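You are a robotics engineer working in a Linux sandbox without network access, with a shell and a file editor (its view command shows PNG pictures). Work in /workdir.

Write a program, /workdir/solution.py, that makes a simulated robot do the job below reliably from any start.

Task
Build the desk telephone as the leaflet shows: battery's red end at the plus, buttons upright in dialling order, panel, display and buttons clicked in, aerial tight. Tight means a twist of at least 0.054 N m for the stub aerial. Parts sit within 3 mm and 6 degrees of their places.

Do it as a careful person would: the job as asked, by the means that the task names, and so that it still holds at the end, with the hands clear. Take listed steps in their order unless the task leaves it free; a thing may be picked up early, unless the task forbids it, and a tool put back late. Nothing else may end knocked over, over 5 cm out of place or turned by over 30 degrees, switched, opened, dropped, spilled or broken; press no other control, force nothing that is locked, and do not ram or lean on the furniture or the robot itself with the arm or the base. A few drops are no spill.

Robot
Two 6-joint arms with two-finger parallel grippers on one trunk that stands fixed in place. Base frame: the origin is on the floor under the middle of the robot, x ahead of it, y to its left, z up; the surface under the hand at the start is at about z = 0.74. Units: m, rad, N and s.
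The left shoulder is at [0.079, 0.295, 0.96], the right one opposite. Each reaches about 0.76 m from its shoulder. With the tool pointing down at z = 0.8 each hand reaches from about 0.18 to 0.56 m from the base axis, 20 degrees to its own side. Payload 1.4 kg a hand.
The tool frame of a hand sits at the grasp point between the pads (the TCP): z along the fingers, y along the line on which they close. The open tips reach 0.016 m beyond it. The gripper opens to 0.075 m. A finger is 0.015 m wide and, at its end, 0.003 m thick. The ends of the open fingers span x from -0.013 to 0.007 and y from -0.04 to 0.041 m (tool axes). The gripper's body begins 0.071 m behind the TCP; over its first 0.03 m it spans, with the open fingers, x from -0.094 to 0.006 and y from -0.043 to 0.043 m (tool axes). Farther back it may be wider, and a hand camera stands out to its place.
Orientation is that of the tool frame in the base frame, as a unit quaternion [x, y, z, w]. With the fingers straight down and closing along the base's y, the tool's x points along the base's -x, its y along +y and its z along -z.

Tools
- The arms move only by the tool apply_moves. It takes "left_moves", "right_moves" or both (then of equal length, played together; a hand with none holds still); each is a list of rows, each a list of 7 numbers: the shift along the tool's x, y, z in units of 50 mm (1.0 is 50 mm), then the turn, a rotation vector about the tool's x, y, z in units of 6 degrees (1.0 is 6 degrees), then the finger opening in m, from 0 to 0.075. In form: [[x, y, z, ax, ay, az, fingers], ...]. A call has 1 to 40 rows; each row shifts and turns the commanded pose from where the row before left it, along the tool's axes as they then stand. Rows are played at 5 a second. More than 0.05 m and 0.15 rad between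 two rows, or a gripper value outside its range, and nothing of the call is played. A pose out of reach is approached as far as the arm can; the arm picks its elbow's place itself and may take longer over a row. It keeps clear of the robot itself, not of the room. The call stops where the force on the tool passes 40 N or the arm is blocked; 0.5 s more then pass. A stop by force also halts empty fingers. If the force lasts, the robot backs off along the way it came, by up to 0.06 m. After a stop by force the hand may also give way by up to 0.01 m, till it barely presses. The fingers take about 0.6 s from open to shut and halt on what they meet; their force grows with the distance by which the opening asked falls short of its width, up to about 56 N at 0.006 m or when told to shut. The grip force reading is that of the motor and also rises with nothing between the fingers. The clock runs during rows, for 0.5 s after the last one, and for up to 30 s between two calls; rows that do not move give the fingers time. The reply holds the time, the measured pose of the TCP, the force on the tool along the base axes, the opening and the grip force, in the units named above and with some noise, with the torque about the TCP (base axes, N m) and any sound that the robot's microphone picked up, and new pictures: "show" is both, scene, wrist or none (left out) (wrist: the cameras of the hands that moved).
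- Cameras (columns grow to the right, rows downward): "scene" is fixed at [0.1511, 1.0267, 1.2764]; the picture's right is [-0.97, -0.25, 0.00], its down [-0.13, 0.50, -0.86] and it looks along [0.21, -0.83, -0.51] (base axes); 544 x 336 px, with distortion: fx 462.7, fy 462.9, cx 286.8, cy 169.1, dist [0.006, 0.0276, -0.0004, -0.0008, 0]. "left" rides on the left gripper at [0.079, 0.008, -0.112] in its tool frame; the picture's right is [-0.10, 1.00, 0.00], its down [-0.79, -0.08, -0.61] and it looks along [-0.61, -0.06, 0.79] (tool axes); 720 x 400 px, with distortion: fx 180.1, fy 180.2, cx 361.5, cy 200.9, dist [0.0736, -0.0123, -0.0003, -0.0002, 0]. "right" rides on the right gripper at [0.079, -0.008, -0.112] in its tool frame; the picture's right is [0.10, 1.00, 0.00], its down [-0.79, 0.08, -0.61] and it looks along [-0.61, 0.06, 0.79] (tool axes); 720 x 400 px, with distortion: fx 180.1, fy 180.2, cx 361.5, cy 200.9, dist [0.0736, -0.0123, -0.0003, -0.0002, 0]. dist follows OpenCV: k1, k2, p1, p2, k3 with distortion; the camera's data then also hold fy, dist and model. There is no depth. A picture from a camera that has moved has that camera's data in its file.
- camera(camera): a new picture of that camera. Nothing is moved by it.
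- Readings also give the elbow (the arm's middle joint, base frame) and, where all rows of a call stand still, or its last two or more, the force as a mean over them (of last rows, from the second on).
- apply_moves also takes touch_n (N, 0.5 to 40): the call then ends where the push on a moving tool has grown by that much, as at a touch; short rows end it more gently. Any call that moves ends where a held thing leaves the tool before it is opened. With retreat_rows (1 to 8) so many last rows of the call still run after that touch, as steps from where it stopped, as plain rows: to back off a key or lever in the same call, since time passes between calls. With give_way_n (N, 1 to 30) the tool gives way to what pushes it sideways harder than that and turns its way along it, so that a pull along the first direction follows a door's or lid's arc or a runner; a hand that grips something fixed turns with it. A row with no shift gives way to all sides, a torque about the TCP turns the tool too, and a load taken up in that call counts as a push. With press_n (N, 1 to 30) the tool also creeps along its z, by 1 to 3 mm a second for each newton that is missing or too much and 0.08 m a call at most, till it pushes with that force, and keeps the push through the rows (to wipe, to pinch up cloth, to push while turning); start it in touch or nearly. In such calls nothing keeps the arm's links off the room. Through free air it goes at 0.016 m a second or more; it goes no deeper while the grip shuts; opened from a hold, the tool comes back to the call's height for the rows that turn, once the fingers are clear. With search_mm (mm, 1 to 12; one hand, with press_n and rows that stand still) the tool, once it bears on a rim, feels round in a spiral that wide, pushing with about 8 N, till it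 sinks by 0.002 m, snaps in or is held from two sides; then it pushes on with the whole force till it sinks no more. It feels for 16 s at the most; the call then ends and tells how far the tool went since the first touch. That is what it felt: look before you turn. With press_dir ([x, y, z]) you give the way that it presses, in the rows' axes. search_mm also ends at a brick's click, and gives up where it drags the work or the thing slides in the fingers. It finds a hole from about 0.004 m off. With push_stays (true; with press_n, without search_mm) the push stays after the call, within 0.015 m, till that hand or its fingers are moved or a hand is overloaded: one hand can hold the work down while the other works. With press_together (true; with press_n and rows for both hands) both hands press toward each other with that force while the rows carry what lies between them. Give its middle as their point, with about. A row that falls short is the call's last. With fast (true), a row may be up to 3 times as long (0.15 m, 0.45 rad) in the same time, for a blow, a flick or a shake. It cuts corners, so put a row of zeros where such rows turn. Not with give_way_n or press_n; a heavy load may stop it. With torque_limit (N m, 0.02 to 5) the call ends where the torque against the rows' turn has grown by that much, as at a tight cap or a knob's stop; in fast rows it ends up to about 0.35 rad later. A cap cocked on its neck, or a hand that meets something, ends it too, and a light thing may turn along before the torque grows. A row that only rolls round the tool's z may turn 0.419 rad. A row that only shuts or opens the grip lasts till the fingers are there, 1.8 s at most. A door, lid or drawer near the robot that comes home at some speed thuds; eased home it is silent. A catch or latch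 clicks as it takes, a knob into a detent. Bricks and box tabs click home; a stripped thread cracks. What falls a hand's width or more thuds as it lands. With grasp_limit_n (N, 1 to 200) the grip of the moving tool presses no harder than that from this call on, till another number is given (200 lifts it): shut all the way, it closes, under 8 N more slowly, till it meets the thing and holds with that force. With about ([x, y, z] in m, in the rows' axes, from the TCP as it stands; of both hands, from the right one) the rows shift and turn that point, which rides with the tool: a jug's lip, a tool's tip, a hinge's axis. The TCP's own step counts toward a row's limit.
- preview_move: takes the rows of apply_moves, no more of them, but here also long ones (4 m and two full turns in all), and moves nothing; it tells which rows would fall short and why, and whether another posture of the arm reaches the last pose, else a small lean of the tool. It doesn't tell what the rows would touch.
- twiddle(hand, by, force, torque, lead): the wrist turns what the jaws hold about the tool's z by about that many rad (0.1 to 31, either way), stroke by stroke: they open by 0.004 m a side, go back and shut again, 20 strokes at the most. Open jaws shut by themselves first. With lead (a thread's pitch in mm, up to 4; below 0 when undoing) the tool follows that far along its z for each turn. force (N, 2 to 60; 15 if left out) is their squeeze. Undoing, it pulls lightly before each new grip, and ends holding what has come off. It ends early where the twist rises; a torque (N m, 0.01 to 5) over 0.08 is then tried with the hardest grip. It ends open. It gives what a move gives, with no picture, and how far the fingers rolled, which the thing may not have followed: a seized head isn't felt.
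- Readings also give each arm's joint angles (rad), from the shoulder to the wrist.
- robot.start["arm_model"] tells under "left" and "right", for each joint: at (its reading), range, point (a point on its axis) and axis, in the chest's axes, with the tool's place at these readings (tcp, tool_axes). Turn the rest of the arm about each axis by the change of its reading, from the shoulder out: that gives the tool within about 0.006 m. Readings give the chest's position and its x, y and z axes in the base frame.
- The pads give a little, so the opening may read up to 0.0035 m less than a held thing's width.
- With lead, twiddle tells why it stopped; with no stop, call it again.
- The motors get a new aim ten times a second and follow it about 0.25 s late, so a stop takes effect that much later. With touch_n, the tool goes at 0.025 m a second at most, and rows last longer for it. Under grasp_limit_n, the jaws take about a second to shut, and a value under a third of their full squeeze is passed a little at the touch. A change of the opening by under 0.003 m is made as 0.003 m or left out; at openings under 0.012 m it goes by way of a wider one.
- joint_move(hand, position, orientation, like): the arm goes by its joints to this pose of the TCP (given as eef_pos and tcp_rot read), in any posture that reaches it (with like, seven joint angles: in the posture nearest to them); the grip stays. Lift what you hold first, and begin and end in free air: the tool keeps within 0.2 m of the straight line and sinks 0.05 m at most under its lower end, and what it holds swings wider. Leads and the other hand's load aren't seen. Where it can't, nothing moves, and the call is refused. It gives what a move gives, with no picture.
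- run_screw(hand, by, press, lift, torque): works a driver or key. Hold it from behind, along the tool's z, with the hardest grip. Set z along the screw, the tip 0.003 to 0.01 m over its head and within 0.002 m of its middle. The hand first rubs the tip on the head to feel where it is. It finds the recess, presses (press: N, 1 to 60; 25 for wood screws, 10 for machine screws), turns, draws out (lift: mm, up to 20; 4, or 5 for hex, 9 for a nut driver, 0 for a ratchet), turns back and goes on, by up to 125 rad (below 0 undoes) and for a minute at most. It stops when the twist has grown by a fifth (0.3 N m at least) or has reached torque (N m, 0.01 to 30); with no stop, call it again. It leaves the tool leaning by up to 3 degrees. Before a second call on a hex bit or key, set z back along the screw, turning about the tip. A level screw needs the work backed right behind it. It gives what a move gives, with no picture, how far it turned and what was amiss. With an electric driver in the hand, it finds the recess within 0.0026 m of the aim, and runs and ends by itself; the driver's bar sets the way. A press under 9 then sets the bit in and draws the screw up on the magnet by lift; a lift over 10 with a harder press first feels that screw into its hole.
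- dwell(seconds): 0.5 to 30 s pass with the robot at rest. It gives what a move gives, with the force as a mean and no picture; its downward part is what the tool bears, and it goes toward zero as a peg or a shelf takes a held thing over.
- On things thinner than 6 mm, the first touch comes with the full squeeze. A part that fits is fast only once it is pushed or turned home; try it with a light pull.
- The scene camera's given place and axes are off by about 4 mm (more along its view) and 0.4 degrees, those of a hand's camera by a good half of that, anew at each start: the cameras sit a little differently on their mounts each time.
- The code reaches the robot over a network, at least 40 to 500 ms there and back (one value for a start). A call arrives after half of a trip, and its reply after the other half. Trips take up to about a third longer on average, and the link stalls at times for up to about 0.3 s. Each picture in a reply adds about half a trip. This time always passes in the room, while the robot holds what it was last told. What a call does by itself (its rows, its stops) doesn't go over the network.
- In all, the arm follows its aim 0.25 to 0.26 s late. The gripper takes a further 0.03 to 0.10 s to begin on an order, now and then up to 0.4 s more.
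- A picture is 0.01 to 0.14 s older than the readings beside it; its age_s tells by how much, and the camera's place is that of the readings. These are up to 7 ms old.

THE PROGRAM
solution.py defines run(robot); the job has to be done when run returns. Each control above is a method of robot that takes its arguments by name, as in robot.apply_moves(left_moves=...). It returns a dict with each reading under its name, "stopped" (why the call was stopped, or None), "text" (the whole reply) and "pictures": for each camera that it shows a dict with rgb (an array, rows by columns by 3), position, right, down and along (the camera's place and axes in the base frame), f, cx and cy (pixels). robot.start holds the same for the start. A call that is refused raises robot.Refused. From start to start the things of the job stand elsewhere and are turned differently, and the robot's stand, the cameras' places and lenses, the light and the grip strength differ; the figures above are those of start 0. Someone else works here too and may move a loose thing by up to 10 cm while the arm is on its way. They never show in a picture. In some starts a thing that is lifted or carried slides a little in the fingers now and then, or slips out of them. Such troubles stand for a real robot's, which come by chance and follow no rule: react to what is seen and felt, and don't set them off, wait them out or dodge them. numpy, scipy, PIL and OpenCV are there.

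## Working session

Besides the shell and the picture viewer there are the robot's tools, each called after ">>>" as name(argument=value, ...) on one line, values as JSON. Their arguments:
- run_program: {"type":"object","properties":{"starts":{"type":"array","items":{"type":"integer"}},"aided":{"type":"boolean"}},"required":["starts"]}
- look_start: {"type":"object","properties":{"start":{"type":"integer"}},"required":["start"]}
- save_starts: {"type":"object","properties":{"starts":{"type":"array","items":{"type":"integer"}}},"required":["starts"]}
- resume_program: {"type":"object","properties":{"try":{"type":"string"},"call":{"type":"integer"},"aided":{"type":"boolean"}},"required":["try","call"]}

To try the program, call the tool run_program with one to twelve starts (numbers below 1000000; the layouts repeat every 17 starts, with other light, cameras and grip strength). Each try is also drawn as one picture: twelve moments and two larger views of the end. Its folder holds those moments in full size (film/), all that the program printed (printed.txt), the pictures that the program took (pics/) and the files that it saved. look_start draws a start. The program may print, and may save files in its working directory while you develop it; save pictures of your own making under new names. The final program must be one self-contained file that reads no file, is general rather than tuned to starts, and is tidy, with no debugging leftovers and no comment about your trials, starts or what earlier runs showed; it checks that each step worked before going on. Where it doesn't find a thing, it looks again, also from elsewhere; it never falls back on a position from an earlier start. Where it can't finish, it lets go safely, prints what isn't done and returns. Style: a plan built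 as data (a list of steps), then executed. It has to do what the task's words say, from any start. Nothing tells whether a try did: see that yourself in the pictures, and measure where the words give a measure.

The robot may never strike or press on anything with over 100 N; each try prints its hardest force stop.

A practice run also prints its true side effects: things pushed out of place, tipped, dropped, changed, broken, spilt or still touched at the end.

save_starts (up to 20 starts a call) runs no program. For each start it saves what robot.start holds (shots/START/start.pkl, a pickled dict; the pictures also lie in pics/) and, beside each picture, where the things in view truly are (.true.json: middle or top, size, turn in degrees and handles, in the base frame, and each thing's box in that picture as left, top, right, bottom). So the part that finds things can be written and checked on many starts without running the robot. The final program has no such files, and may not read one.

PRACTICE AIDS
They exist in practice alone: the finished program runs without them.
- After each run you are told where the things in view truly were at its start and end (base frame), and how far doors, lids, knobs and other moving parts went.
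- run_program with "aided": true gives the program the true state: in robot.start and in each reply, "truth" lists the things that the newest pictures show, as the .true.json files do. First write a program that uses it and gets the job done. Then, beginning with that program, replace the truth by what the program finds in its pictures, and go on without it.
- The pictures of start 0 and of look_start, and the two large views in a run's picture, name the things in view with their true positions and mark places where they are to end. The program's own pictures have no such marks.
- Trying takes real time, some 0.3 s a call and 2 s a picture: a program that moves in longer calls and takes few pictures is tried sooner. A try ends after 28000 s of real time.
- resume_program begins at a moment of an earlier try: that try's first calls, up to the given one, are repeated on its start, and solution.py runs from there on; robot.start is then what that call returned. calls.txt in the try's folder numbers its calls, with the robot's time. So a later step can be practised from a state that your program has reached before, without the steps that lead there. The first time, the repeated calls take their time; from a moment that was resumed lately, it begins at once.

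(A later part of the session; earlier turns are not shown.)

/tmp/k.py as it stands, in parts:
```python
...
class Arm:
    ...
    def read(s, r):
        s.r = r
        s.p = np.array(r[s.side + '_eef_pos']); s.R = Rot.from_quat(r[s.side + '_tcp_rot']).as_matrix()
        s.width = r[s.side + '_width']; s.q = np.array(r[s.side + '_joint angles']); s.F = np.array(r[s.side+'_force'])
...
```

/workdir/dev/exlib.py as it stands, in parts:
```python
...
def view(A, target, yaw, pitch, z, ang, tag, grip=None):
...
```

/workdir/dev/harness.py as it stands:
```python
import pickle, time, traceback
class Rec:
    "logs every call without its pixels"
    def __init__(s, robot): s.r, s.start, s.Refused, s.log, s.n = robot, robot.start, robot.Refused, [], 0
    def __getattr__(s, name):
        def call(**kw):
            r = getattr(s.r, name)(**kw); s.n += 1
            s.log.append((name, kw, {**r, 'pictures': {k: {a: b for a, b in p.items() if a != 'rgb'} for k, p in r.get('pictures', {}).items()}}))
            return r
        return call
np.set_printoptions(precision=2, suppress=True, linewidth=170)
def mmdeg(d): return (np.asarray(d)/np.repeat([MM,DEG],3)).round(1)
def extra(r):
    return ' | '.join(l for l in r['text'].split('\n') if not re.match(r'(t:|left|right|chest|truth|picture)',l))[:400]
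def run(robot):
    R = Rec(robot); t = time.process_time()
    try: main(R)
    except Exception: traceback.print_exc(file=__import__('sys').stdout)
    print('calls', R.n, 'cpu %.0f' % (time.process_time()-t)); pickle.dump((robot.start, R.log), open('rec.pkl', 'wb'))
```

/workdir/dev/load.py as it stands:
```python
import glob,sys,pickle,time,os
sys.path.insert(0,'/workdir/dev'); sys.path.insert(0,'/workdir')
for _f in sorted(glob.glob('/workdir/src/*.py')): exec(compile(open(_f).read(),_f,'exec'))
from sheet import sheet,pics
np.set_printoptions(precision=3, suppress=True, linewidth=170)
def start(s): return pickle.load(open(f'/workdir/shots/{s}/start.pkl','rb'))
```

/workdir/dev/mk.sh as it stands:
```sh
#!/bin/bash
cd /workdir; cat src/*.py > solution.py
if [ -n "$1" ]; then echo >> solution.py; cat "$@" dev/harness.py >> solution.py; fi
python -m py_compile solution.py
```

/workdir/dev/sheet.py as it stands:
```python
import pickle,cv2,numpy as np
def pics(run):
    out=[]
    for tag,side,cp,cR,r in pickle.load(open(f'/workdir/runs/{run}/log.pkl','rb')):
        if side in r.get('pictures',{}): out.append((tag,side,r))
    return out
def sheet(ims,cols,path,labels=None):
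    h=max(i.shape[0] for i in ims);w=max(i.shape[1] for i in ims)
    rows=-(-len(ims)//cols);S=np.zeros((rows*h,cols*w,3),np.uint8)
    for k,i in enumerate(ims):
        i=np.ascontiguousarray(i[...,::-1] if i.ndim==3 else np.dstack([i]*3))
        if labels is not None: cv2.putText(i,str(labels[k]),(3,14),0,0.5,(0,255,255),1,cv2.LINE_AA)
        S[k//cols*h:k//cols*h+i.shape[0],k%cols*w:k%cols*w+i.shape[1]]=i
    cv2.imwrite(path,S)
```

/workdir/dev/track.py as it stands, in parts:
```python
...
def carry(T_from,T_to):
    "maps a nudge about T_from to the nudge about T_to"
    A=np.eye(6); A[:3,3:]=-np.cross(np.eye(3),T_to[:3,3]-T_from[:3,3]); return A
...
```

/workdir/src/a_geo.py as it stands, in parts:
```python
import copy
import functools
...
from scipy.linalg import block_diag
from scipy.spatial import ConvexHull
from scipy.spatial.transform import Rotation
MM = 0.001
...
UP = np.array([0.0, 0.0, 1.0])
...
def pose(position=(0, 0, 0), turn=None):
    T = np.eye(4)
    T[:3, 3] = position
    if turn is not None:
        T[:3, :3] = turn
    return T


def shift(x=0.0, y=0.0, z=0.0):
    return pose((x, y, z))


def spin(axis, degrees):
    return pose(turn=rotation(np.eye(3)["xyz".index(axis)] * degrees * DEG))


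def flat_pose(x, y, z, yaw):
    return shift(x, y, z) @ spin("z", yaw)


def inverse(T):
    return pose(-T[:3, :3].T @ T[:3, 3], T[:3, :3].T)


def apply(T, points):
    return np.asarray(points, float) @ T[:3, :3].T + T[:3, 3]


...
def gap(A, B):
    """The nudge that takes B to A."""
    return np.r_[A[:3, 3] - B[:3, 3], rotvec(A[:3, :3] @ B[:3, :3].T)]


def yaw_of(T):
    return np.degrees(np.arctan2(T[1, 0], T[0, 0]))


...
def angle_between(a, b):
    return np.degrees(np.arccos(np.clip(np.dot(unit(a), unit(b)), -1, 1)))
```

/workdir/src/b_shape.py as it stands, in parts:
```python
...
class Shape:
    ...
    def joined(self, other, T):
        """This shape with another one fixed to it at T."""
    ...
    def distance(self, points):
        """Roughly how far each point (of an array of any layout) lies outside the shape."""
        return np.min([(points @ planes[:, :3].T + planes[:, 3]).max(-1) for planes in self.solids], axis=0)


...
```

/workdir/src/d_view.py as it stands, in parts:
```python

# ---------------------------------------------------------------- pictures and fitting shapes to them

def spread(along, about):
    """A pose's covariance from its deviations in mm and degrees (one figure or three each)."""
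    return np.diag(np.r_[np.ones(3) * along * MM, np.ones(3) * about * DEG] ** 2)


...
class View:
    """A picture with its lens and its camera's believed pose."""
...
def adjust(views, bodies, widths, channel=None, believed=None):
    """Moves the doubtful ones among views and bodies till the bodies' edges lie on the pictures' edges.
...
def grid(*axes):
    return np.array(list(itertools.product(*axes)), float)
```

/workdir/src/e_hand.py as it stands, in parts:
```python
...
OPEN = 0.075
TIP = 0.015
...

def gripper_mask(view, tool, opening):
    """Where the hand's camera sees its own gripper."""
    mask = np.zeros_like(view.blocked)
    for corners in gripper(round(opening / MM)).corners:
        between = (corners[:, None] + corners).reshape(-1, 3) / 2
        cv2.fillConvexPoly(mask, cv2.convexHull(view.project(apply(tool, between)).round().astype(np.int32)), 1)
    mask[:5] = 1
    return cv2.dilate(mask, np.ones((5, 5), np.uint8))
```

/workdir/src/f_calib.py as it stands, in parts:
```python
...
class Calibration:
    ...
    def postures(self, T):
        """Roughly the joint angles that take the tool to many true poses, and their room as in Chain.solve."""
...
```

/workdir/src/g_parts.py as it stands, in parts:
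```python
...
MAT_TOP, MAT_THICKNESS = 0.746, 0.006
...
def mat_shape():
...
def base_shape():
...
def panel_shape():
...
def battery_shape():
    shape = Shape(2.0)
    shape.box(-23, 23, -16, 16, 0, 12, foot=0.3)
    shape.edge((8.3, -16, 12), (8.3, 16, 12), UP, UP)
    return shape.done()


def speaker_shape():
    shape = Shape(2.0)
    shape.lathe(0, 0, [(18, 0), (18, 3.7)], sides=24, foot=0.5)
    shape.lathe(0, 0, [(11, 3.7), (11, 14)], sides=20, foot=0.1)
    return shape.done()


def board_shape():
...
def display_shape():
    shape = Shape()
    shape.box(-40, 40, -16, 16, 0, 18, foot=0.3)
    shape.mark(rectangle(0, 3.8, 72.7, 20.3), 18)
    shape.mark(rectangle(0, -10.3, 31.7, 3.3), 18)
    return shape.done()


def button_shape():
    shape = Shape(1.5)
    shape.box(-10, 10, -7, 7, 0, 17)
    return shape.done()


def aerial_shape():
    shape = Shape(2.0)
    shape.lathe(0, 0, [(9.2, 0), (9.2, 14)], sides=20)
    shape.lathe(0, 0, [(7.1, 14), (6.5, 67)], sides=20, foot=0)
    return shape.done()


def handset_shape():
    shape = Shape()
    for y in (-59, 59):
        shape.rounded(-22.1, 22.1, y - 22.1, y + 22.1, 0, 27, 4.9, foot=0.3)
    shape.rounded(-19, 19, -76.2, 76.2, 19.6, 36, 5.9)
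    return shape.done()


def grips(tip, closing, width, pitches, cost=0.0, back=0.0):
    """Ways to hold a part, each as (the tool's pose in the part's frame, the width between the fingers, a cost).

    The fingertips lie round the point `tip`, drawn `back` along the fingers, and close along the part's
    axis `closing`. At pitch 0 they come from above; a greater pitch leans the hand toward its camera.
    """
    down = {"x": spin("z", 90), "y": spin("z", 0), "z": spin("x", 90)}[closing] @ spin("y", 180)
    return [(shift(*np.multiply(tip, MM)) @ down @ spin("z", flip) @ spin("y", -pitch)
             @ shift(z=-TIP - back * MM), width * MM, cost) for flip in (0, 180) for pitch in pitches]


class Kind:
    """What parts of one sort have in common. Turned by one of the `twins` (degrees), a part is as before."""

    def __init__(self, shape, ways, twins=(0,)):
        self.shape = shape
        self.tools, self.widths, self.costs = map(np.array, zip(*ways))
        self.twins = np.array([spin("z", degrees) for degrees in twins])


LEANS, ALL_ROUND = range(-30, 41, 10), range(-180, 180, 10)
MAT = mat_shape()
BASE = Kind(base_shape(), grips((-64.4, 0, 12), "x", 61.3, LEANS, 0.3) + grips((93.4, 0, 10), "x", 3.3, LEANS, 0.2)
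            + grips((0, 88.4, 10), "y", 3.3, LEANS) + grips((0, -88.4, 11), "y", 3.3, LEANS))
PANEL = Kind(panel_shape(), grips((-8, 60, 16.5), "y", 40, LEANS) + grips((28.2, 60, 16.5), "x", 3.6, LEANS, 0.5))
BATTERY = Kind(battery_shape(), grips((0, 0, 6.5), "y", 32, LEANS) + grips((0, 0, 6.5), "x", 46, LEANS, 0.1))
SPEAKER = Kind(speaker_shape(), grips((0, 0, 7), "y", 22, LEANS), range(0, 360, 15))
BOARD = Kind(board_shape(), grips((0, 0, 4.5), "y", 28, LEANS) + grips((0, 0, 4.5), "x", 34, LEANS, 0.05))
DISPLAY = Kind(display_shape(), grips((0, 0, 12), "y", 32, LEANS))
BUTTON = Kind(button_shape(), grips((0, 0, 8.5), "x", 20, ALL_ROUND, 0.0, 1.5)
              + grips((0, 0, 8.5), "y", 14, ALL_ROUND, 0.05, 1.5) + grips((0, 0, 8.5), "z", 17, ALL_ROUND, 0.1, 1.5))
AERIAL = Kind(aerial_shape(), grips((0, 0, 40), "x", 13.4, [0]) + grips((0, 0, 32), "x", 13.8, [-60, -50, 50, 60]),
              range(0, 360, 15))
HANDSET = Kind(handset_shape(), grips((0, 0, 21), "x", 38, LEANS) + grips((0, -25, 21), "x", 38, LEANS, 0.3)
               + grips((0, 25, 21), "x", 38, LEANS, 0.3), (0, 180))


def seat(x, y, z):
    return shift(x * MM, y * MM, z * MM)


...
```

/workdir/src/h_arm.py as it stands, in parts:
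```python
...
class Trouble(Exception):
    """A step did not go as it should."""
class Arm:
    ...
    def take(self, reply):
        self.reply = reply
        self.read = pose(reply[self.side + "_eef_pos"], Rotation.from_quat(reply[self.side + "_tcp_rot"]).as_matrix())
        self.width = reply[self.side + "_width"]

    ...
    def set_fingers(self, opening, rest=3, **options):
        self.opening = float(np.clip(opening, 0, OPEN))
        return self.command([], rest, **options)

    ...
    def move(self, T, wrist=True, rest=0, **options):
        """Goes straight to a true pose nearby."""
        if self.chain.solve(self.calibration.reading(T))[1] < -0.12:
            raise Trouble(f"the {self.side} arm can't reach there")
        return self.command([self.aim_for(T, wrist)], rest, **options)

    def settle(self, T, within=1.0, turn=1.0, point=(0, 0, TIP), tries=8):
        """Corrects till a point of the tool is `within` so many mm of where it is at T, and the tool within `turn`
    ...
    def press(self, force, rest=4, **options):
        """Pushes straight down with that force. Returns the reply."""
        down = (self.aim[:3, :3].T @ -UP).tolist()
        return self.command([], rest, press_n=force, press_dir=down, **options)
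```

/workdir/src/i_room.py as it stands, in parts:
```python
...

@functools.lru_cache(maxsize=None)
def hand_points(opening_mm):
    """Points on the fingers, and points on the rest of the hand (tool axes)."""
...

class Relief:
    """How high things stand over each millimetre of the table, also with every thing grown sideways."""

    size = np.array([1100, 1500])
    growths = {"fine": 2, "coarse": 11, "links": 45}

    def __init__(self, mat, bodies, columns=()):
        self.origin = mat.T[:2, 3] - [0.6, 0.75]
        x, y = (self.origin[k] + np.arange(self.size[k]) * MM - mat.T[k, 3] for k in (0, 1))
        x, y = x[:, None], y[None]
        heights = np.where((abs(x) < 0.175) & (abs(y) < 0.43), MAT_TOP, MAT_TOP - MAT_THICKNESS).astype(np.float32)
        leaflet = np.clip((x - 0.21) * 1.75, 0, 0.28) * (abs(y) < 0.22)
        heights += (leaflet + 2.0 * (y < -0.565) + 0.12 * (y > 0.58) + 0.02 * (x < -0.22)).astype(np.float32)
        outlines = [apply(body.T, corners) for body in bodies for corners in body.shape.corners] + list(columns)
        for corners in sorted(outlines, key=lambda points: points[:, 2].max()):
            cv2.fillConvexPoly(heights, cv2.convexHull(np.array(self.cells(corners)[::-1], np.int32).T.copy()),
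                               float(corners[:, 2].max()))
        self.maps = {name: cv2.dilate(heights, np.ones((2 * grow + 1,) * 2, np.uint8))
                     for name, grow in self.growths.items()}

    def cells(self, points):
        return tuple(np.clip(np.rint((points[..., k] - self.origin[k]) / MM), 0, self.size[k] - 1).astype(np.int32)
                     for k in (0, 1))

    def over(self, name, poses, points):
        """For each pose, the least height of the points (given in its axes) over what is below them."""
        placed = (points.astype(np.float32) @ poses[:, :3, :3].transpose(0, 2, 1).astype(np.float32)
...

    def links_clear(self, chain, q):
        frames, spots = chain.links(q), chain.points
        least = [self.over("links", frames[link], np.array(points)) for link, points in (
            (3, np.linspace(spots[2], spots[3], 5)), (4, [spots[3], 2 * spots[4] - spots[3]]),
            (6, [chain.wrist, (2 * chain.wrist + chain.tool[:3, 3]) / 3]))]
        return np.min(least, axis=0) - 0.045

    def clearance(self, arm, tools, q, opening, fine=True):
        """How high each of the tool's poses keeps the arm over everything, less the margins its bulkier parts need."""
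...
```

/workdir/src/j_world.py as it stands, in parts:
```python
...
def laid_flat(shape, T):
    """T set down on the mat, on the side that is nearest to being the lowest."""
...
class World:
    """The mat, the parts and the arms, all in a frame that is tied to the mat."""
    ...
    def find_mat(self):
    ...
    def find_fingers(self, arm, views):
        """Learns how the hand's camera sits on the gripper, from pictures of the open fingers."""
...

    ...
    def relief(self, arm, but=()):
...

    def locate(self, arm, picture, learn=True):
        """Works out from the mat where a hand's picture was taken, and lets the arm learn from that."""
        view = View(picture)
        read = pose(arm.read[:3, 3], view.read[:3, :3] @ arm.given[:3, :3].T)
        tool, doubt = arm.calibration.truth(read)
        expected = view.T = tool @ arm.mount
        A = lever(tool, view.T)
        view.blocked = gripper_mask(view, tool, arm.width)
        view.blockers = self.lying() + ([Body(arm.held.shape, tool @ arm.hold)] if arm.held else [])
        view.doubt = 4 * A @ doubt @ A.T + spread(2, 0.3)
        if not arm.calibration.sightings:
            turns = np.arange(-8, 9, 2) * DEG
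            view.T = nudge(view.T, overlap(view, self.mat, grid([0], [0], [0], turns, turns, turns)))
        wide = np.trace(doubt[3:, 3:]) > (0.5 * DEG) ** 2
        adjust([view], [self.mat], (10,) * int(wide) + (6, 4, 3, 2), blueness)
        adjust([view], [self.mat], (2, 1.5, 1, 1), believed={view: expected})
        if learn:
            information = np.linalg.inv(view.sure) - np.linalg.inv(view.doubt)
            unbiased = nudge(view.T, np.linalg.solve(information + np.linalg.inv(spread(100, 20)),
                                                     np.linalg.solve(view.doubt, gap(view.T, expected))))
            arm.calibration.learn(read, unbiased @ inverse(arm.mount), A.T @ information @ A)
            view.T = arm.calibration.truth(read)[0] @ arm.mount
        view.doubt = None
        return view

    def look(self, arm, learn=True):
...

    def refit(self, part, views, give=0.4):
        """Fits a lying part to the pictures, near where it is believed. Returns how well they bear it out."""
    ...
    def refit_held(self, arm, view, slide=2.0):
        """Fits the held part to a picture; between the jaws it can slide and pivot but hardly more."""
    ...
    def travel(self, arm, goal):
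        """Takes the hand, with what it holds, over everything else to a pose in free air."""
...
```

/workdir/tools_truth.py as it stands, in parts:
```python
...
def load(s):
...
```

```bash
cd /workdir; python - <<'E'
s=open('src/i_room.py').read()
a=s.index("        x, y = (self.origin[k]"); b=s.index("        outlines =")
s=s[:a]+'''        ahead, left = np.ix_(*(self.origin[k] + np.arange(self.size[k]) * MM for k in (0, 1)))
        x, y = ahead - mat.T[0, 3], left - mat.T[1, 3]
        table = np.where((abs(x) < 0.175) & (abs(y) < 0.43), MAT_TOP, MAT_TOP - MAT_THICKNESS)
        leaflet = np.clip((x - 0.21) * 1.75, 0, 0.28) * (abs(y) < 0.22)
        wall, clutter, stand = 2.0 * (y < -0.565), 0.12 * (y > 0.58), 0.125 * ((ahead < 0.165) & (abs(left) < 0.44))
        heights = (table + leaflet + wall + clutter + stand).astype(np.float32)
'''+s[b:]
s=s.replace("(4, [spots[3], 2 * spots[4] - spots[3]])","(4, [spots[3], 2 * spots[4] - chain.wrist])")
open('src/i_room.py','w').write(s)
s=open('src/g_parts.py').read()
a=s.index("def grips("); b=s.index("def seat(")
s=s[:a]+'''def grips(tip, closing, width, pitches, cost=0.0, back=0.0):
    """Ways to hold a part, each as (the tool's pose in the part's frame, the width between the fingers, a cost).

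    The fingertips lie round the point `tip`, drawn `back` along the fingers, and close along the part's
    axis `closing`. At pitch 0 they come from above; a greater pitch leans the hand toward its camera.
    """
    down = {"x": spin("z", 90), "y": spin("z", 0), "z": spin("x", 90)}[closing] @ spin("y", 180)
    return [(shift(*np.multiply(tip, MM)) @ down @ spin("z", flip) @ spin("y", -pitch)
             @ shift(z=-TIP - back * MM), width * MM, cost) for flip in (0, 180) for pitch in pitches]


class Kind:
    """What parts of one sort have in common. Turned by one of the `twins` (degrees), a part is as before."""

    def __init__(self, shape, ways, twins=(0,)):
        self.shape = shape
        ways = [way for way in ways if shape.distance(apply(way[0], hand_points(75)[1])).min() > 0.008]
        self.tools, self.widths, self.costs = map(np.array, zip(*ways))
        self.twins = np.array([spin("z", degrees) for degrees in twins])


LEANS, ALL_ROUND = range(-30, 41, 10), range(-180, 180, 10)
MAT = mat_shape()
BASE = Kind(base_shape(), grips((-64.4, 0, 12), "x", 61.3, LEANS, 0.3) + grips((93.4, 0, 10), "x", 3.3, LEANS, 0.2)
            + grips((0, 88.4, 10), "y", 3.3, LEANS) + grips((0, -88.4, 11), "y", 3.3, LEANS))
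PANEL = Kind(panel_shape(), grips((-8, 60, 16.5), "y", 40, LEANS) + grips((28.2, 60, 16.5), "x", 3.6, LEANS, 0.5))
BATTERY = Kind(battery_shape(), grips((0, 0, 6.5), "y", 32, LEANS) + grips((0, 0, 6.5), "x", 46, LEANS, 0.1))
SPEAKER = Kind(speaker_shape(), grips((0, 0, 7), "y", 22, LEANS), range(0, 360, 15))
BOARD = Kind(board_shape(), grips((0, 0, 4.5), "y", 28, LEANS) + grips((0, 0, 4.5), "x", 34, LEANS, 0.05))
DISPLAY = Kind(display_shape(), grips((0, 0, 11.5), "y", 32, LEANS))
BUTTON = Kind(button_shape(), grips((0, 0, 8.5), "x", 20, ALL_ROUND, 0.0, 1.5)
              + grips((0, 0, 8.5), "y", 14, ALL_ROUND, 0.05, 1.5) + grips((0, 0, 8.5), "z", 17, ALL_ROUND, 0.1, 1.5))
AERIAL = Kind(aerial_shape(), grips((0, 0, 35), "x", 13.6, [0]) + grips((0, 0, 38), "x", 13.6, [-55, -45, 45, 55]),
              range(0, 360, 15))
HANDSET = Kind(handset_shape(), grips((0, 0, 21), "x", 38, LEANS) + grips((0, -25, 21), "x", 38, LEANS, 0.3)
               + grips((0, 25, 21), "x", 38, LEANS, 0.3), (0, 180))


'''+s[b:]
open('src/g_parts.py','w').write(s)
s=open('src/i_room.py').read()
a=s.index("@functools.lru_cache"); b=s.index("class Relief")
hp=s[a:b]; open('src/i_room.py','w').write(s[:a]+s[b:])
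s=open('src/e_hand.py').read().replace("def gripper_mask(",hp+"def gripper_mask("); open('src/e_hand.py','w').write(s)
E
cat > src/l_route.py <<'E'


# ---------------------------------------------------------------- choosing grips, and places to grip anew

HOVER = 0.03
Hop = collections.namedtuple("Hop", "cost arm start grip end release")


def effort(world, arm, relief, kind, poses, spare, seated=False):
    """For each pose of a part and each of its grips, what it costs the arm to hold it so (inf where it can't).

    The fingers are taken to stand `spare` (m) wider than the part.
    """
    tools = poses[:, None] @ kind.tools
    lean = np.degrees(np.arccos(np.clip(-tools[..., 2, 2], -1, 1)))
    steepest = 60 if kind is AERIAL and not seated else 46 if not seated else 2 if kind is AERIAL else 32
    costs = np.full(lean.shape, np.inf)
    for width in np.unique(kind.widths):
        index = np.nonzero((lean < steepest) & (abs(tools[..., 2, 1]) < 0.4) & (kind.widths == width))
        q, room = arm.calibration.postures(tools[index])
        index, q, room = tuple(i[room > 0.02] for i in index), q[room > 0.02], room[room > 0.02]
        if len(q):
            room = np.minimum(room, arm.calibration.postures(shift(z=HOVER) @ tools[index])[1])
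            free = relief.clearance(arm, tools[index], q, min(OPEN, width + spare))
            cost = ((1.0 if seated else 0.4) * (lean[index] / 40) ** 2 + 8 * np.maximum(0, 0.25 - room) ** 2
                    + 0.3 * np.maximum(0, 1 - free / 0.004) + kind.costs[index[1]])
            costs[index] = np.where((room > 0.0) & (free > (-0.001 if seated else 0.0005)), cost, np.inf)
    return costs


def free_places(world, relief, part):
    """Poses on the mat where the part can be set down: as it lies now, or on a side that is nearer to upright."""
    shape = part.shape
    now = laid_flat(shape, part.T)
    sides = [laid_flat(shape, T) for T in (np.eye(4), spin("x", 90), spin("x", -90))]
    sides = [now] * (now[2, 2] < 0.5 and part.kind is BUTTON) + sides[:3 if now[2, 2] < -0.5 else 1]
    places = []
    for side in sides:
        side = shift(*-apply(side, shape.middle)[:2]) @ side
        outline = apply(side, grid(*(np.linspace(a, b, 2 + int((b - a) / 0.02)) for a, b in zip(shape.low, shape.high))))
        outline = np.unique(np.round(outline * [1, 1, 0], 4), axis=0)
        spots = grid(np.arange(-0.15, 0.1, 0.025), np.arange(-0.4, 0.41, 0.025)) + world.mat.T[:2, 3]
        turns = np.array([spin("z", yaw) for yaw in range(0, 360, 20)])
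        poses = (np.array([shift(x, y, MAT_TOP) for x, y in spots])[:, None] @ turns).reshape(-1, 4, 4)
        corners = outline @ poses[:, :3, :3].transpose(0, 2, 1) + poses[:, None, :3, 3] - world.mat.T[:3, 3]
        free = (abs(corners[..., :2]) < MAT.high[:2] - 0.012).all((1, 2)) & (relief.over("coarse", poses, outline) > -MM)
        places.append(poses[free] @ shift(z=-MAT_TOP) @ side)
    return np.concatenate(places)


def toppling(kind, costs):
    """Setting-down costs, given that a button may be let go leaning a little. Also returns the grips to pose by."""
    grip = np.arange(costs.shape[1])
    steps = np.array([0, -1, 1, -2, 2] if kind is BUTTON else [0])
    others = grip // len(ALL_ROUND) * len(ALL_ROUND) + (grip + steps[:, None]) % len(ALL_ROUND)
    options = costs[:, others] + 0.25 * abs(steps)[:, None]
    return options.min(1), others[options.argmin(1), grip]


def first_hop(world, part, goal, seated=True):
    """The first of the fewest and easiest carries that bring a part to a goal.

    `start` and `end` are the part's poses before and after the carry. `release` is None if that ends at
    the goal, else the grip whose tool pose is used to set the part down.
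    """
    kind, arms = part.kind, list(world.arms.values())
    reliefs = [world.relief(arm, but=[part]) for arm in arms]
    starts, goals = part.T @ kind.twins, goal @ kind.twins

    def table(poses, spare, seated=False):
        return np.array([effort(world, arm, relief, kind, poses, spare, seated) for arm, relief in zip(arms, reliefs)])

    picking, ending = table(starts, 0.012), table(goals, 0.007, seated)
    holding, ends, releases = ending.min(1), goals[ending.argmin(1)], np.full(ending.shape[::2], -1)
    if (picking.min(1) + holding).min() > 1.8:
        places = free_places(world, reliefs[0], part)
        spots = places[:, :2, 3]
        detour = np.linalg.norm(spots - part.T[:2, 3], axis=1) + np.linalg.norm(spots - goal[:2, 3], axis=1)
        crowded = reliefs[0].maps["links"][reliefs[0].cells(places[:, :3, 3])] > MAT_TOP + MM
        taking = table(places, 0.012)
        setting, posed = map(np.array, zip(*(toppling(kind, costs) for costs in taking)))
        for _ in range(3):
            onward = (taking + holding[:, None]).min((0, 2))
            if len(kind.twins) > 2:
                spot = np.unique(spots.round(3), axis=0, return_inverse=True)[1]
                onward = minimum(onward, spot, spot)
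            total = setting + (onward + 1.0 + detour + 0.15 * crowded)[:, None]
            best, better = total.argmin(1), total.min(1) < holding
            holding = np.minimum(holding, total.min(1))
            ends[better] = places[best[better]]
            releases[better] = np.take_along_axis(posed, best[:, None], 1)[:, 0][better]
    total = picking + holding[:, None]
    a, twin, grip = np.unravel_index(total.argmin(), total.shape)
    if not np.isfinite(total.min()):
        raise Trouble(f"no way is open to move the {part.name}")
    return Hop(total.min(), arms[a], starts[twin], grip, ends[a, grip], releases[a, grip] if releases[a, grip] >= 0 else None)
E
sed -i 's/^import copy/import collections\nimport copy/; s/^from scipy.spatial import ConvexHull/from scipy.ndimage import minimum\nfrom scipy.spatial import ConvexHull/' src/a_geo.py
cat > dev/known0.py <<'E'
def known0(W):
    d = W.mat.T[:2, 3] - [0.3797, 0.129]
    for n, (x, y, yaw, tilt) in {'base': (381, 134.4, -94.2, 0), 'panel': (365, 329.1, -90, 0), 'handset': (365, 447.3, -90, 0), 'speaker': (425.3, 557.9, 0, 0), 'battery': (210.8, 362, -109.5, 0),
          'board': (498, -75, -90, 0), 'display': (509, -261.5, -55, 0), 'aerial': (409, -174, 129.5, 90), 'button 1': (273, -199.5, -131.5, 90), 'button 2': (344, -98.4, 53, 90), 'button 3': (231, -85, -68, 90),
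          'button 4': (364, -175.4, 78, 90), 'button 5': (310, -82.5, -97, 0), 'button 6': (413.6, -30.5, -82, 0), 'button call': (324.3, 2, 57, 90), 'button 7': (380, -123.5, 91, 90), 'button 8': (232, 57.5, 148, 90),
          'button 9': (313, -174, -90, 0), 'button 0': (311, -128, -95, 0), 'button #': (262, -135, -90, 0), 'button *': (362, -32, -90, 0)}.items():
        p = W.parts[n]; p.T = laid_flat(p.shape, flat_pose(x*MM+d[0], y*MM+d[1], 0, yaw) @ spin('x', tilt) @ shift(*-p.shape.middle))
    W.parts['board'].T[2, 3] += 0.008
E
cat > /tmp/t9.py <<'E'
exec(open('/workdir/dev/load.py').read()); exec(open('/workdir/dev/known0.py').read())
class R: pass
r=R(); r.start=start(0); W=World(r); W.find_mat(); known0(W)
for a,y in zip(W.arms.values(),(.45,-.3)): a.read=shift(.24,y,1.0)@spin('y',180)
for n,p in list(W.parts.items())[1:]:
    t=time.time()
    try:
        h=first_hop(W,p,W.phone.T@p.seat); T=h.start@p.kind.tools[h.grip]
        print(n,'%.2f'%h.cost,h.arm.side,h.grip,p.kind.widths[h.grip],'lean %.0f'%angle_between(-T[:3,2],UP),h.release,h.end[:3,3],'%.0f %.0f'%(yaw_of(h.end),h.end[2,2]),'%.1fs'%(time.time()-t))
    except Trouble as e: print(n,e)
    if n=='panel' : W.phone.shape=W.phone.shape.joined(p.shape,p.seat); p.fitted=True
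E
python /tmp/t9.py
```

```text
speaker 0.00 left 3 0.022 lean 0 None [0.334 0.078 0.751] -94 1 0.1s
battery 0.29 left 18 0.046 lean 10 None [0.338 0.134 0.751] -94 1 0.1s
board 0.40 right 13 0.028 lean 20 None [0.422 0.1   0.755] -94 1 0.1s
panel 0.00 left 3 0.04 lean 0 None [0.378 0.104 0.765] -94 1 0.1sTraceback (most recent call last):
  File "/tmp/t9.py", line 8, in <module>
    h=first_hop(W,p,W.phone.T@p.seat); T=h.start@p.kind.tools[h.grip]
  File "/workdir/src/l_route.py", line 76, in first_hop
    places = free_places(world, reliefs[0], part)
  File "/workdir/src/l_route.py", line 36, in free_places
    sides = [now] * (now[2, 2] < 0.5 and part.kind is BUTTON) + sides[:3 if now[2, 2] < -0.5 else 1]
            ~~~~~~^~~~~~~~~~~~~~~~~~~~~~~~~~~~~~~~~~~~~~~~~~~
TypeError: can't multiply sequence by non-int of type 'numpy.bool'
```

```bash
cd /workdir; sed -i 's/sides = \[now\] \* (now\[2, 2\] < 0.5 and part.kind is BUTTON)/sides = [now] * int(now[2, 2] < 0.5 and part.kind is BUTTON)/' src/l_route.py; python /tmp/t9.py
```

```text
speaker 0.00 left 3 0.022 lean 0 None [0.334 0.078 0.751] -94 1 0.2s
battery 0.29 left 18 0.046 lean 10 None [0.338 0.134 0.751] -94 1 0.1s
board 0.40 right 13 0.028 lean 20 None [0.422 0.1   0.755] -94 1 0.1s
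panel 0.00 left 3 0.04 lean 0 None [0.378 0.104 0.765] -94 1 0.1s
display 1.69 right 3 0.032 lean 0 3 [ 0.254 -0.023  0.746] 80 1 0.3s
aerial 3.78 left 2 0.0136 lean 38 2 [0.229 0.477 0.746] 60 1 0.5s
handset 0.00 left 3 0.038 lean 0 None [0.385 0.198 0.762] -94 1 0.1s
button 1 4.03 right 8 0.02 lean 10 8 [ 0.256 -0.015  0.753] -12 0 3.6s
button 2 2.47 right 60 0.02 lean 30 58 [ 0.254 -0.023  0.746] 180 1 3.2s
button 3 3.64 right 8 0.02 lean 10 8 [ 0.255 -0.065  0.753] -8 0 3.4s
button call 2.35 right 60 0.02 lean 30 58 [ 0.304 -0.023  0.746] 160 1 3.5s
button 4 4.00 right 62 0.02 lean 10 62 [ 0.354 -0.189  0.753] -2 0 3.4s
button 5 0.00 left 18 0.02 lean 0 None [0.367 0.122 0.772] -94 1 0.1s
button 6 0.05 left 18 0.02 lean 0 None [0.364 0.091 0.772] -94 1 0.1s
button 7 3.79 right 63 0.02 lean 0 63 [ 0.402 -0.09   0.753] 11 0 3.7s
button 8 3.51 left 62 0.02 lean 10 62 [0.227 0.119 0.753] 168 0 3.5s
button 9 0.10 right 18 0.02 lean 0 None [0.337 0.093 0.772] -94 1 0.1s
button * 0.00 left 18 0.02 lean 0 None [0.315 0.158 0.772] -94 1 0.1s
button 0 0.20 right 19 0.02 lean 10 None [0.313 0.126 0.772] -94 1 0.1s
button # 0.23 right 126 0.014 lean 0 None [0.31  0.094 0.772] -94 1 0.1s
```

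```bash
cd /workdir; cat > dev/ex7.py <<'E'
PARK = {'left': shift(0.24, 0.45, 1.0) @ spin('z', 30) @ spin('y', 180), 'right': shift(0.25, -0.31, 1.0) @ spin('y', 180)}
def use(W, arm):
    for o in W.arms.values():
        if o is not arm and np.linalg.norm(o.T[:3, 3] - PARK[o.side][:3, 3]) > 0.04: W.travel(o, PARK[o.side])
def pick(W, part, hop):
    arm, kind = hop.arm, part.kind; use(W, arm); tool = inverse(part.T) @ hop.start @ kind.tools[hop.grip]; width = kind.widths[hop.grip]
    arm.opening = min(OPEN, width + 0.014)
    W.travel(arm, shift(z=HOVER) @ part.T @ tool); v = W.look(arm); T0 = part.T
    if part.name == 'board':
        part.doubt = spread([4, 4, 1], [.3, .3, 3]); s = adjust([v], [part], (4, 3, 2, 1.5, 1, 1))[0][0]; part.doubt = None
    else: s = W.refit(part, [v])
    print(' pick', part.name, arm.side, '#%d' % W.robot.n, 'sup %.2f' % s, mmdeg(gap(part.T, T0)), 'hover err', mmdeg(gap(arm.T, shift(z=HOVER) @ T0 @ tool)))
    if s < .35: raise Trouble('lost')
    arm.move(shift(z=.006) @ part.T @ tool); arm.settle(shift(z=.005) @ part.T @ tool, 2.0); ok = arm.settle(part.T @ tool, 1.0)
    e = mmdeg(gap(arm.T, part.T @ tool)); r = arm.set_fingers(0, 4)
    v = W.look(arm); arm.held, arm.hold = part, inverse(arm.T) @ part.T; arm.hold[1, 3] = inverse(tool)[1, 3]
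    H, s = W.refit_held(arm, v, 1.0); print('  grip', ok, e, 'w %.1f f %.0f' % (arm.width*1e3, r[arm.side+'_grip_force']), '#%d' % W.robot.n, 'sup %.2f' % s, mmdeg(gap(H, arm.hold)), 'z %.1f' % ((apply(arm.T @ H, part.shape.hull)[:, 2].min()-MAT_TOP)*1e3))
    arm.hold = H; arm.move(shift(z=.025) @ arm.T)
def check(W, arm, learn=True, tag=''):
    v = W.look(arm, learn); T0 = W.phone.T; s = W.refit(W.phone, [v], 1.0); H, s2 = W.refit_held(arm, v)
    d = mmdeg(gap(H, arm.hold)); arm.hold = H
    rel = inverse(W.phone.T @ arm.held.seat) @ v.T @ inverse(arm.mount) @ H
    print('  ', tag, '#%d' % W.robot.n, 'phone %.2f' % s, mmdeg(gap(W.phone.T, T0)), 'held %.2f' % s2, d, 'rel', mmdeg(gap(rel, np.eye(4)))); return rel
def insert(W, part, hop):
    arm = hop.arm; twin = inverse(W.phone.T @ part.seat) @ hop.end
    at = lambda h: shift(z=h) @ W.phone.T @ part.seat @ twin @ inverse(arm.hold)
    W.travel(arm, at(part.depth + 0.015)); check(W, arm, tag='high')
    pt = apply(arm.hold, [0, 0, 0]); arm.move(at(part.depth + 0.004)); arm.settle(at(part.depth + 0.002), 1.0, 0.8, pt); check(W, arm, tag='low ')
    n = W.robot.n; ok = arm.settle(at(part.depth + 0.0015), 0.6, 0.8, pt); print('   settle', ok, W.robot.n - n, mmdeg(gap(arm.T @ arm.hold, at(part.depth + 0.0015) @ arm.hold)))
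    for h in (part.depth - 0.0025, -0.001):
        r = arm.move(at(h), False); print('   down', mmdeg(gap(arm.T @ arm.hold, at(0) @ arm.hold)), r[arm.side+'_force'], extra(r))
    check(W, arm, False, 'in  ')
    if part.clicks:
        for f in (8, 15, 25):
            r = arm.press(f); print('   press', f, mmdeg(gap(arm.T @ arm.hold, at(0) @ arm.hold)), r.get(arm.side+'_mean force'), r['stopped'], extra(r))
            if 'click' in r['text']: break
    arm.set_fingers(part.kind.widths[hop.grip] + 0.007); arm.held = None; arm.move(shift(z=.035) @ arm.T); v = W.look(arm)
    s = W.refit(W.phone, [v], 1.0); part.T = W.phone.T @ part.seat @ twin; part.doubt = spread(2, 3); v.blockers = [W.phone]
    s2 = adjust([v], [part], (3, 2, 1.5, 1, 1))[0][0]; part.doubt = None; print('   done #%d %.2f %.2f' % (W.robot.n, s, s2), mmdeg(gap(inverse(W.phone.T @ part.seat @ twin) @ part.T, np.eye(4))))
    W.phone.shape = W.phone.shape.joined(part.shape, part.seat); part.fitted = True
def put(W, part, hop):
    arm = hop.arm; T = hop.end @ part.kind.tools[hop.release]
    def at(): return shift(z=MAT_TOP - apply(T @ arm.hold, part.shape.hull)[:, 2].min()) @ T
    W.travel(arm, shift(z=.02) @ at()); v = W.look(arm); H, s = W.refit_held(arm, v); print('   put #%d %.2f' % (W.robot.n, s), mmdeg(gap(H, arm.hold))); arm.hold = H
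    arm.move(shift(z=.003) @ at()); arm.settle(shift(*(arm.T[:2, 3] - T[:2, 3]), 0.0003) @ at(), 1.0, 2)
    part.T = laid_flat(part.shape, arm.T @ arm.hold); arm.set_fingers(part.kind.widths[hop.grip] + 0.014); arm.held = None; arm.move(shift(z=.03) @ arm.T)
def fit(W, name):
    part = W.parts[name]
    for _ in range(4):
        hop = first_hop(W, part, W.phone.T @ part.seat); pick(W, part, hop)
        if hop.release is None: return insert(W, part, hop)
        put(W, part, hop)
def begin(robot):
    W = World(robot); W.find_mat(); known0(W); robot = None
    for side, spots in (('right', [(.33, -.15, .86, 10), (.36, -.05, .84, 40)]), ('left', [(.36, .42, .88, 0), (.38, .2, .86, -30)])):
        arm = W.arms[side]; use(W, arm); vs = [View(W.robot.start['pictures'][side])]
        for x, y, z, yaw in spots: W.travel(arm, shift(x, y, z) @ spin('z', yaw) @ spin('y', 180)); vs.append(W.look(arm))
        W.find_fingers(arm, vs)
    return W
def main(robot):
    W = begin(robot)
    for n in ('speaker', 'battery', 'board', 'panel', 'display', 'button 5', 'button 6', 'button 2', 'handset'): fit(W, n)
E
dev/mk.sh dev/known0.py dev/ex7.py
```

```text
(no output)
```

>>> run_program(starts=[0])

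```text
start 0: the program ran to its end; ended at 5 s after 3 calls; force stops 0; side effects: none; picture: runs/010_start0/film.png
truly, at the start (base frame, m): telephone base middle [0.381, 0.135, 0.758], turned -94.0 degrees; phone cell pack middle [0.211, 0.363, 0.752], turned -109.0 degrees; round loudspeaker middle [0.425, 0.558, 0.753], turned -55.0 degrees; main circuit board middle [0.498, -0.075, 0.759], turned -90.0 degrees; cordless handset middle [0.365, 0.448, 0.764], turned -90.0 degrees; keypad panel middle [0.365, 0.33, 0.758], turned -90.0 degrees; display unit middle [0.509, -0.261, 0.755], turned -55.0 degrees; number one button middle [0.273, -0.199, 0.753], turned -132.0 degrees; number two button middle [0.344, -0.098, 0.753], turned 53.0 degrees; number three button middle [0.231, -0.085, 0.753], turned -68.0 degrees; number four button middle [0.364, -0.175, 0.753], turned 78.0 degrees; number five button middle [0.31, -0.082, 0.754], turned -97.0 degrees; number six button middle [0.414, -0.03, 0.754], turned -82.0 degrees; call button middle [0.324, 0.002, 0.753], turned 57.0 degrees; number seven button middle [0.38, -0.123, 0.753], turned 91.0 degrees; number eight button middle [0.232, 0.058, 0.753], turned 148.0 degrees
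truly, at the end (base frame, m): telephone base middle [0.381, 0.135, 0.758], turned -94.0 degrees; phone cell pack middle [0.211, 0.363, 0.752], turned -109.0 degrees; round loudspeaker middle [0.425, 0.558, 0.753], turned -55.0 degrees; main circuit board middle [0.498, -0.075, 0.759], turned -90.0 degrees; cordless handset middle [0.365, 0.448, 0.764], turned -90.0 degrees; keypad panel middle [0.365, 0.33, 0.758], turned -90.0 degrees; display unit middle [0.509, -0.261, 0.755], turned -55.0 degrees; number one button middle [0.273, -0.199, 0.753], turned -132.0 degrees; number two button middle [0.344, -0.098, 0.753], turned 53.0 degrees; number three button middle [0.231, -0.085, 0.753], turned -68.0 degrees; number four button middle [0.364, -0.175, 0.753], turned 78.0 degrees; number five button middle [0.31, -0.082, 0.754], turned -97.0 degrees; number six button middle [0.414, -0.03, 0.754], turned -82.0 degrees; call button middle [0.324, 0.002, 0.753], turned 57.0 degrees; number seven button middle [0.38, -0.123, 0.753], turned 91.0 degrees; number eight button middle [0.232, 0.058, 0.753], turned 148.0 degrees
Traceback (most recent call last):
  File "solution.py", line 1274, in run
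    try: main(R)
         ~~~~^^^
  File "solution.py", line 1256, in main
    W = begin(robot)
  File "solution.py", line 1252, in begin
    for x, y, z, yaw in spots: W.travel(arm, shift(x, y, z) @ spin('z', yaw) @ spin('y', 180)); vs.append(W.look(arm))
                                                                                                          ~~~~~~^^^^^
  File "solution.py", line 1033, in look
    arm.take(self.robot.camera(camera=arm.side))
    ~~~~~~~~^^^^^^^^^^^^^^^^^^^^^^^^^^^^^^^^^^^^
  File "solution.py", line 823, in take
    self.read = pose(reply[self.side + "_eef_pos"], Rotation.from_quat(reply[self.side + "_tcp_rot"]).as_matrix())
                     ~~~~~^^^^^^^^^^^^^^^^^^^^^^^^
KeyError: 'right_eef_pos'
calls 3 cpu 1
```

```bash
cd /workdir; python - <<'E'
s=open('src/j_world.py').read()
s=s.replace("""        read = pose(arm.read[:3, 3], view.read[:3, :3] @ arm.given[:3, :3].T)
""","""        read = arm.read = view.read @ inverse(arm.given)
""")
s=s.replace("""        arm.take(self.robot.camera(camera=arm.side))
        return self.locate(arm, arm.reply["pictures"][arm.side], learn)""","""        return self.locate(arm, self.robot.camera(camera=arm.side)["pictures"][arm.side], learn)""")
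open('src/j_world.py','w').write(s)
E
dev/mk.sh dev/known0.py dev/ex7.py
```

```text
(no output)
```

>>> run_program(starts=[0])

```text
start 0: the program ran to its end; ended at 239 s after 205 calls; force stops 0; side effects: none; picture: runs/011_start0/film.png
truly, at the start (base frame, m): telephone base middle [0.381, 0.135, 0.758], turned -94.0 degrees; phone cell pack middle [0.211, 0.363, 0.752], turned -109.0 degrees; round loudspeaker middle [0.425, 0.558, 0.753], turned -55.0 degrees; main circuit board middle [0.498, -0.075, 0.759], turned -90.0 degrees; cordless handset middle [0.365, 0.448, 0.764], turned -90.0 degrees; keypad panel middle [0.365, 0.33, 0.758], turned -90.0 degrees; display unit middle [0.509, -0.261, 0.755], turned -55.0 degrees; number one button middle [0.273, -0.199, 0.753], turned -132.0 degrees; number two button middle [0.344, -0.098, 0.753], turned 53.0 degrees; number three button middle [0.231, -0.085, 0.753], turned -68.0 degrees; number four button middle [0.364, -0.175, 0.753], turned 78.0 degrees; number five button middle [0.31, -0.082, 0.754], turned -97.0 degrees; number six button middle [0.414, -0.03, 0.754], turned -82.0 degrees; call button middle [0.324, 0.002, 0.753], turned 57.0 degrees; number seven button middle [0.38, -0.123, 0.753], turned 91.0 degrees; number eight button middle [0.232, 0.058, 0.753], turned 148.0 degrees
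truly, at the end (base frame, m): telephone base middle [0.372, 0.127, 0.758], turned -101.0 degrees; cordless handset middle [0.365, 0.448, 0.764], turned -90.0 degrees; keypad panel middle [0.366, 0.098, 0.779], turned -101.0 degrees; display unit middle [0.405, 0.052, 0.798], turned -134.0 degrees; number one button middle [0.273, -0.199, 0.753], turned -132.0 degrees; number two button middle [0.344, -0.098, 0.753], turned 53.0 degrees; number three button middle [0.231, -0.085, 0.753], turned -68.0 degrees; number six button middle [0.414, -0.03, 0.754], turned -82.0 degrees; call button middle [0.324, 0.002, 0.753], turned 57.0 degrees; number seven button middle [0.38, -0.123, 0.753], turned 91.0 degrees; number eight button middle [0.232, 0.058, 0.753], turned 148.0 degrees; star button middle [0.362, -0.03, 0.754], turned -93.0 degrees; hash button middle [0.258, -0.134, 0.754], turned -84.0 degrees; stub aerial middle [0.409, -0.172, 0.754], turned 104.0 degrees; blue work mat middle [0.38, 0.13, 0.747], turned -90.0 degrees; telephone leaflet middle [0.697, 0.129, 0.873], turned -91.0 degrees
5 sup 0.83 [ 2.4  0.3  0.1 -0.1  0.1 -0. ] hover err [ 0.5 -2.8 -4.9 -0.9  0.3  0.1]
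  grip True [ 0.5 -0.3  0.4 -0.2  0.3 -0.1] w 30.7 f 56 #166 sup 0.79 [ 0.6 -0.   0.1 -0.1 -0.2  0. ] z -0.4
   put #169 0.76 [ 0.3 -0.1 -0.3  0.1  0.3 -0.1]
 pick display right #174 sup 0.49 [ 0.3  1.5 -0.3  0.4  0.2 -0.1] hover err [-2.5 -1.2 -2.7  0.4  1.   0.2]
  grip True [ 0.9  0.2  0.6 -0.3  0.2  0.2] w 30.7 f 57 #178 sup 0.74 [-0.5  0.1 -0.3 -0.   0.3 -0. ] z -0.4
   high #181 phone 0.36 [-2.3 -2.2  1.4 -0.9 -0.1 -1. ] held 0.78 [ 0.6 -0.1 -0.8  0.1  0.2 -0.2] rel [ 0.8  3.4 22.5 -0.4 -0.1  0.2]
   low  #188 phone 0.35 [-0.3 -0.3  0.1  0.  -0.1 -0. ] held 0.77 [ 0.  -0.  -0.   0.1  0.  -0. ] rel [-2.4  2.6 11.9  1.   0.5 -0. ]
   settle True 7 [-0.1 -0.2  0.  -0.2  0.1 -0.2]
   down [-0.9 -0.4  9.1 -0.4  0.3 -0.2] [-4.6, -4.6, 4.7] 
   down [-0.7 -0.2  5.4 -0.7  0.9 -0.4] [-5.1, -5.5, 14.0] 
   in   #198 phone 0.33 [-0.8 -0.7 -0.5 -0.6  1.6  0.7] held 0.76 [ 0.4  0.  -0.1 -0.   1.7  0.1] rel [-0.7  0.9 10.6  0.4 -1.5 -1.2]
   press 8 [-0.6 -0.7  8.2 -1.9 -0.3 -1.3] [-3.81, -5.08, 10.45] None 
   press 15 [-0.9  0.2  4.5 -1.5 -0.3 -1.3] [-0.58, -1.66, 13.44] None 
   press 25 [-1.1  0.7  1.  -1.   0.2 -1.1] [-0.77, -3.84, 20.62] None 
   done #204 0.34 0.43 [-0.7 -0.5  1.4  1.2  1.8  0.1]
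Traceback (most recent call last):
  File "solution.py", line 1273, in run
    try: main(R)
         ~~~~^^^
  File "solution.py", line 1256, in main
    for n in ('speaker', 'battery', 'board', 'panel', 'display', 'button 5', 'button 6', 'button 2', 'handset'): fit(W, n)
                                                                                                                 ~~~^^^^^^
  File "solution.py", line 1244, in fit
    hop = first_hop(W, part, W.phone.T @ part.seat); pick(W, part, hop)
                                                     ~~~~^^^^^^^^^^^^^^
  File "solution.py", line 1202, in pick
    W.travel(arm, shift(z=HOVER) @ part.T @ tool); v = W.look(arm); T0 = part.T
    ~~~~~~~~^^^^^^^^^^^^^^^^^^^^^^^^^^^^^^^^^^^^^
  File "solution.py", line 1079, in travel
    arm.command(aims + [arm.calibration.reading(goal)])
    ~~~~~~~~~~~^^^^^^^^^^^^^^^^^^^^^^^^^^^^^^^^^^^^^^^^
  File "solution.py", line 846, in command
    raise Trouble(f"the {self.side} arm was held up: {stopped or 'out of reach'}")
<run_path>.Trouble: the right arm was held up: stopped in row 10 (right hand): the held thing left the tool; the commanded pose is now the measured one
calls 205 cpu 9
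```

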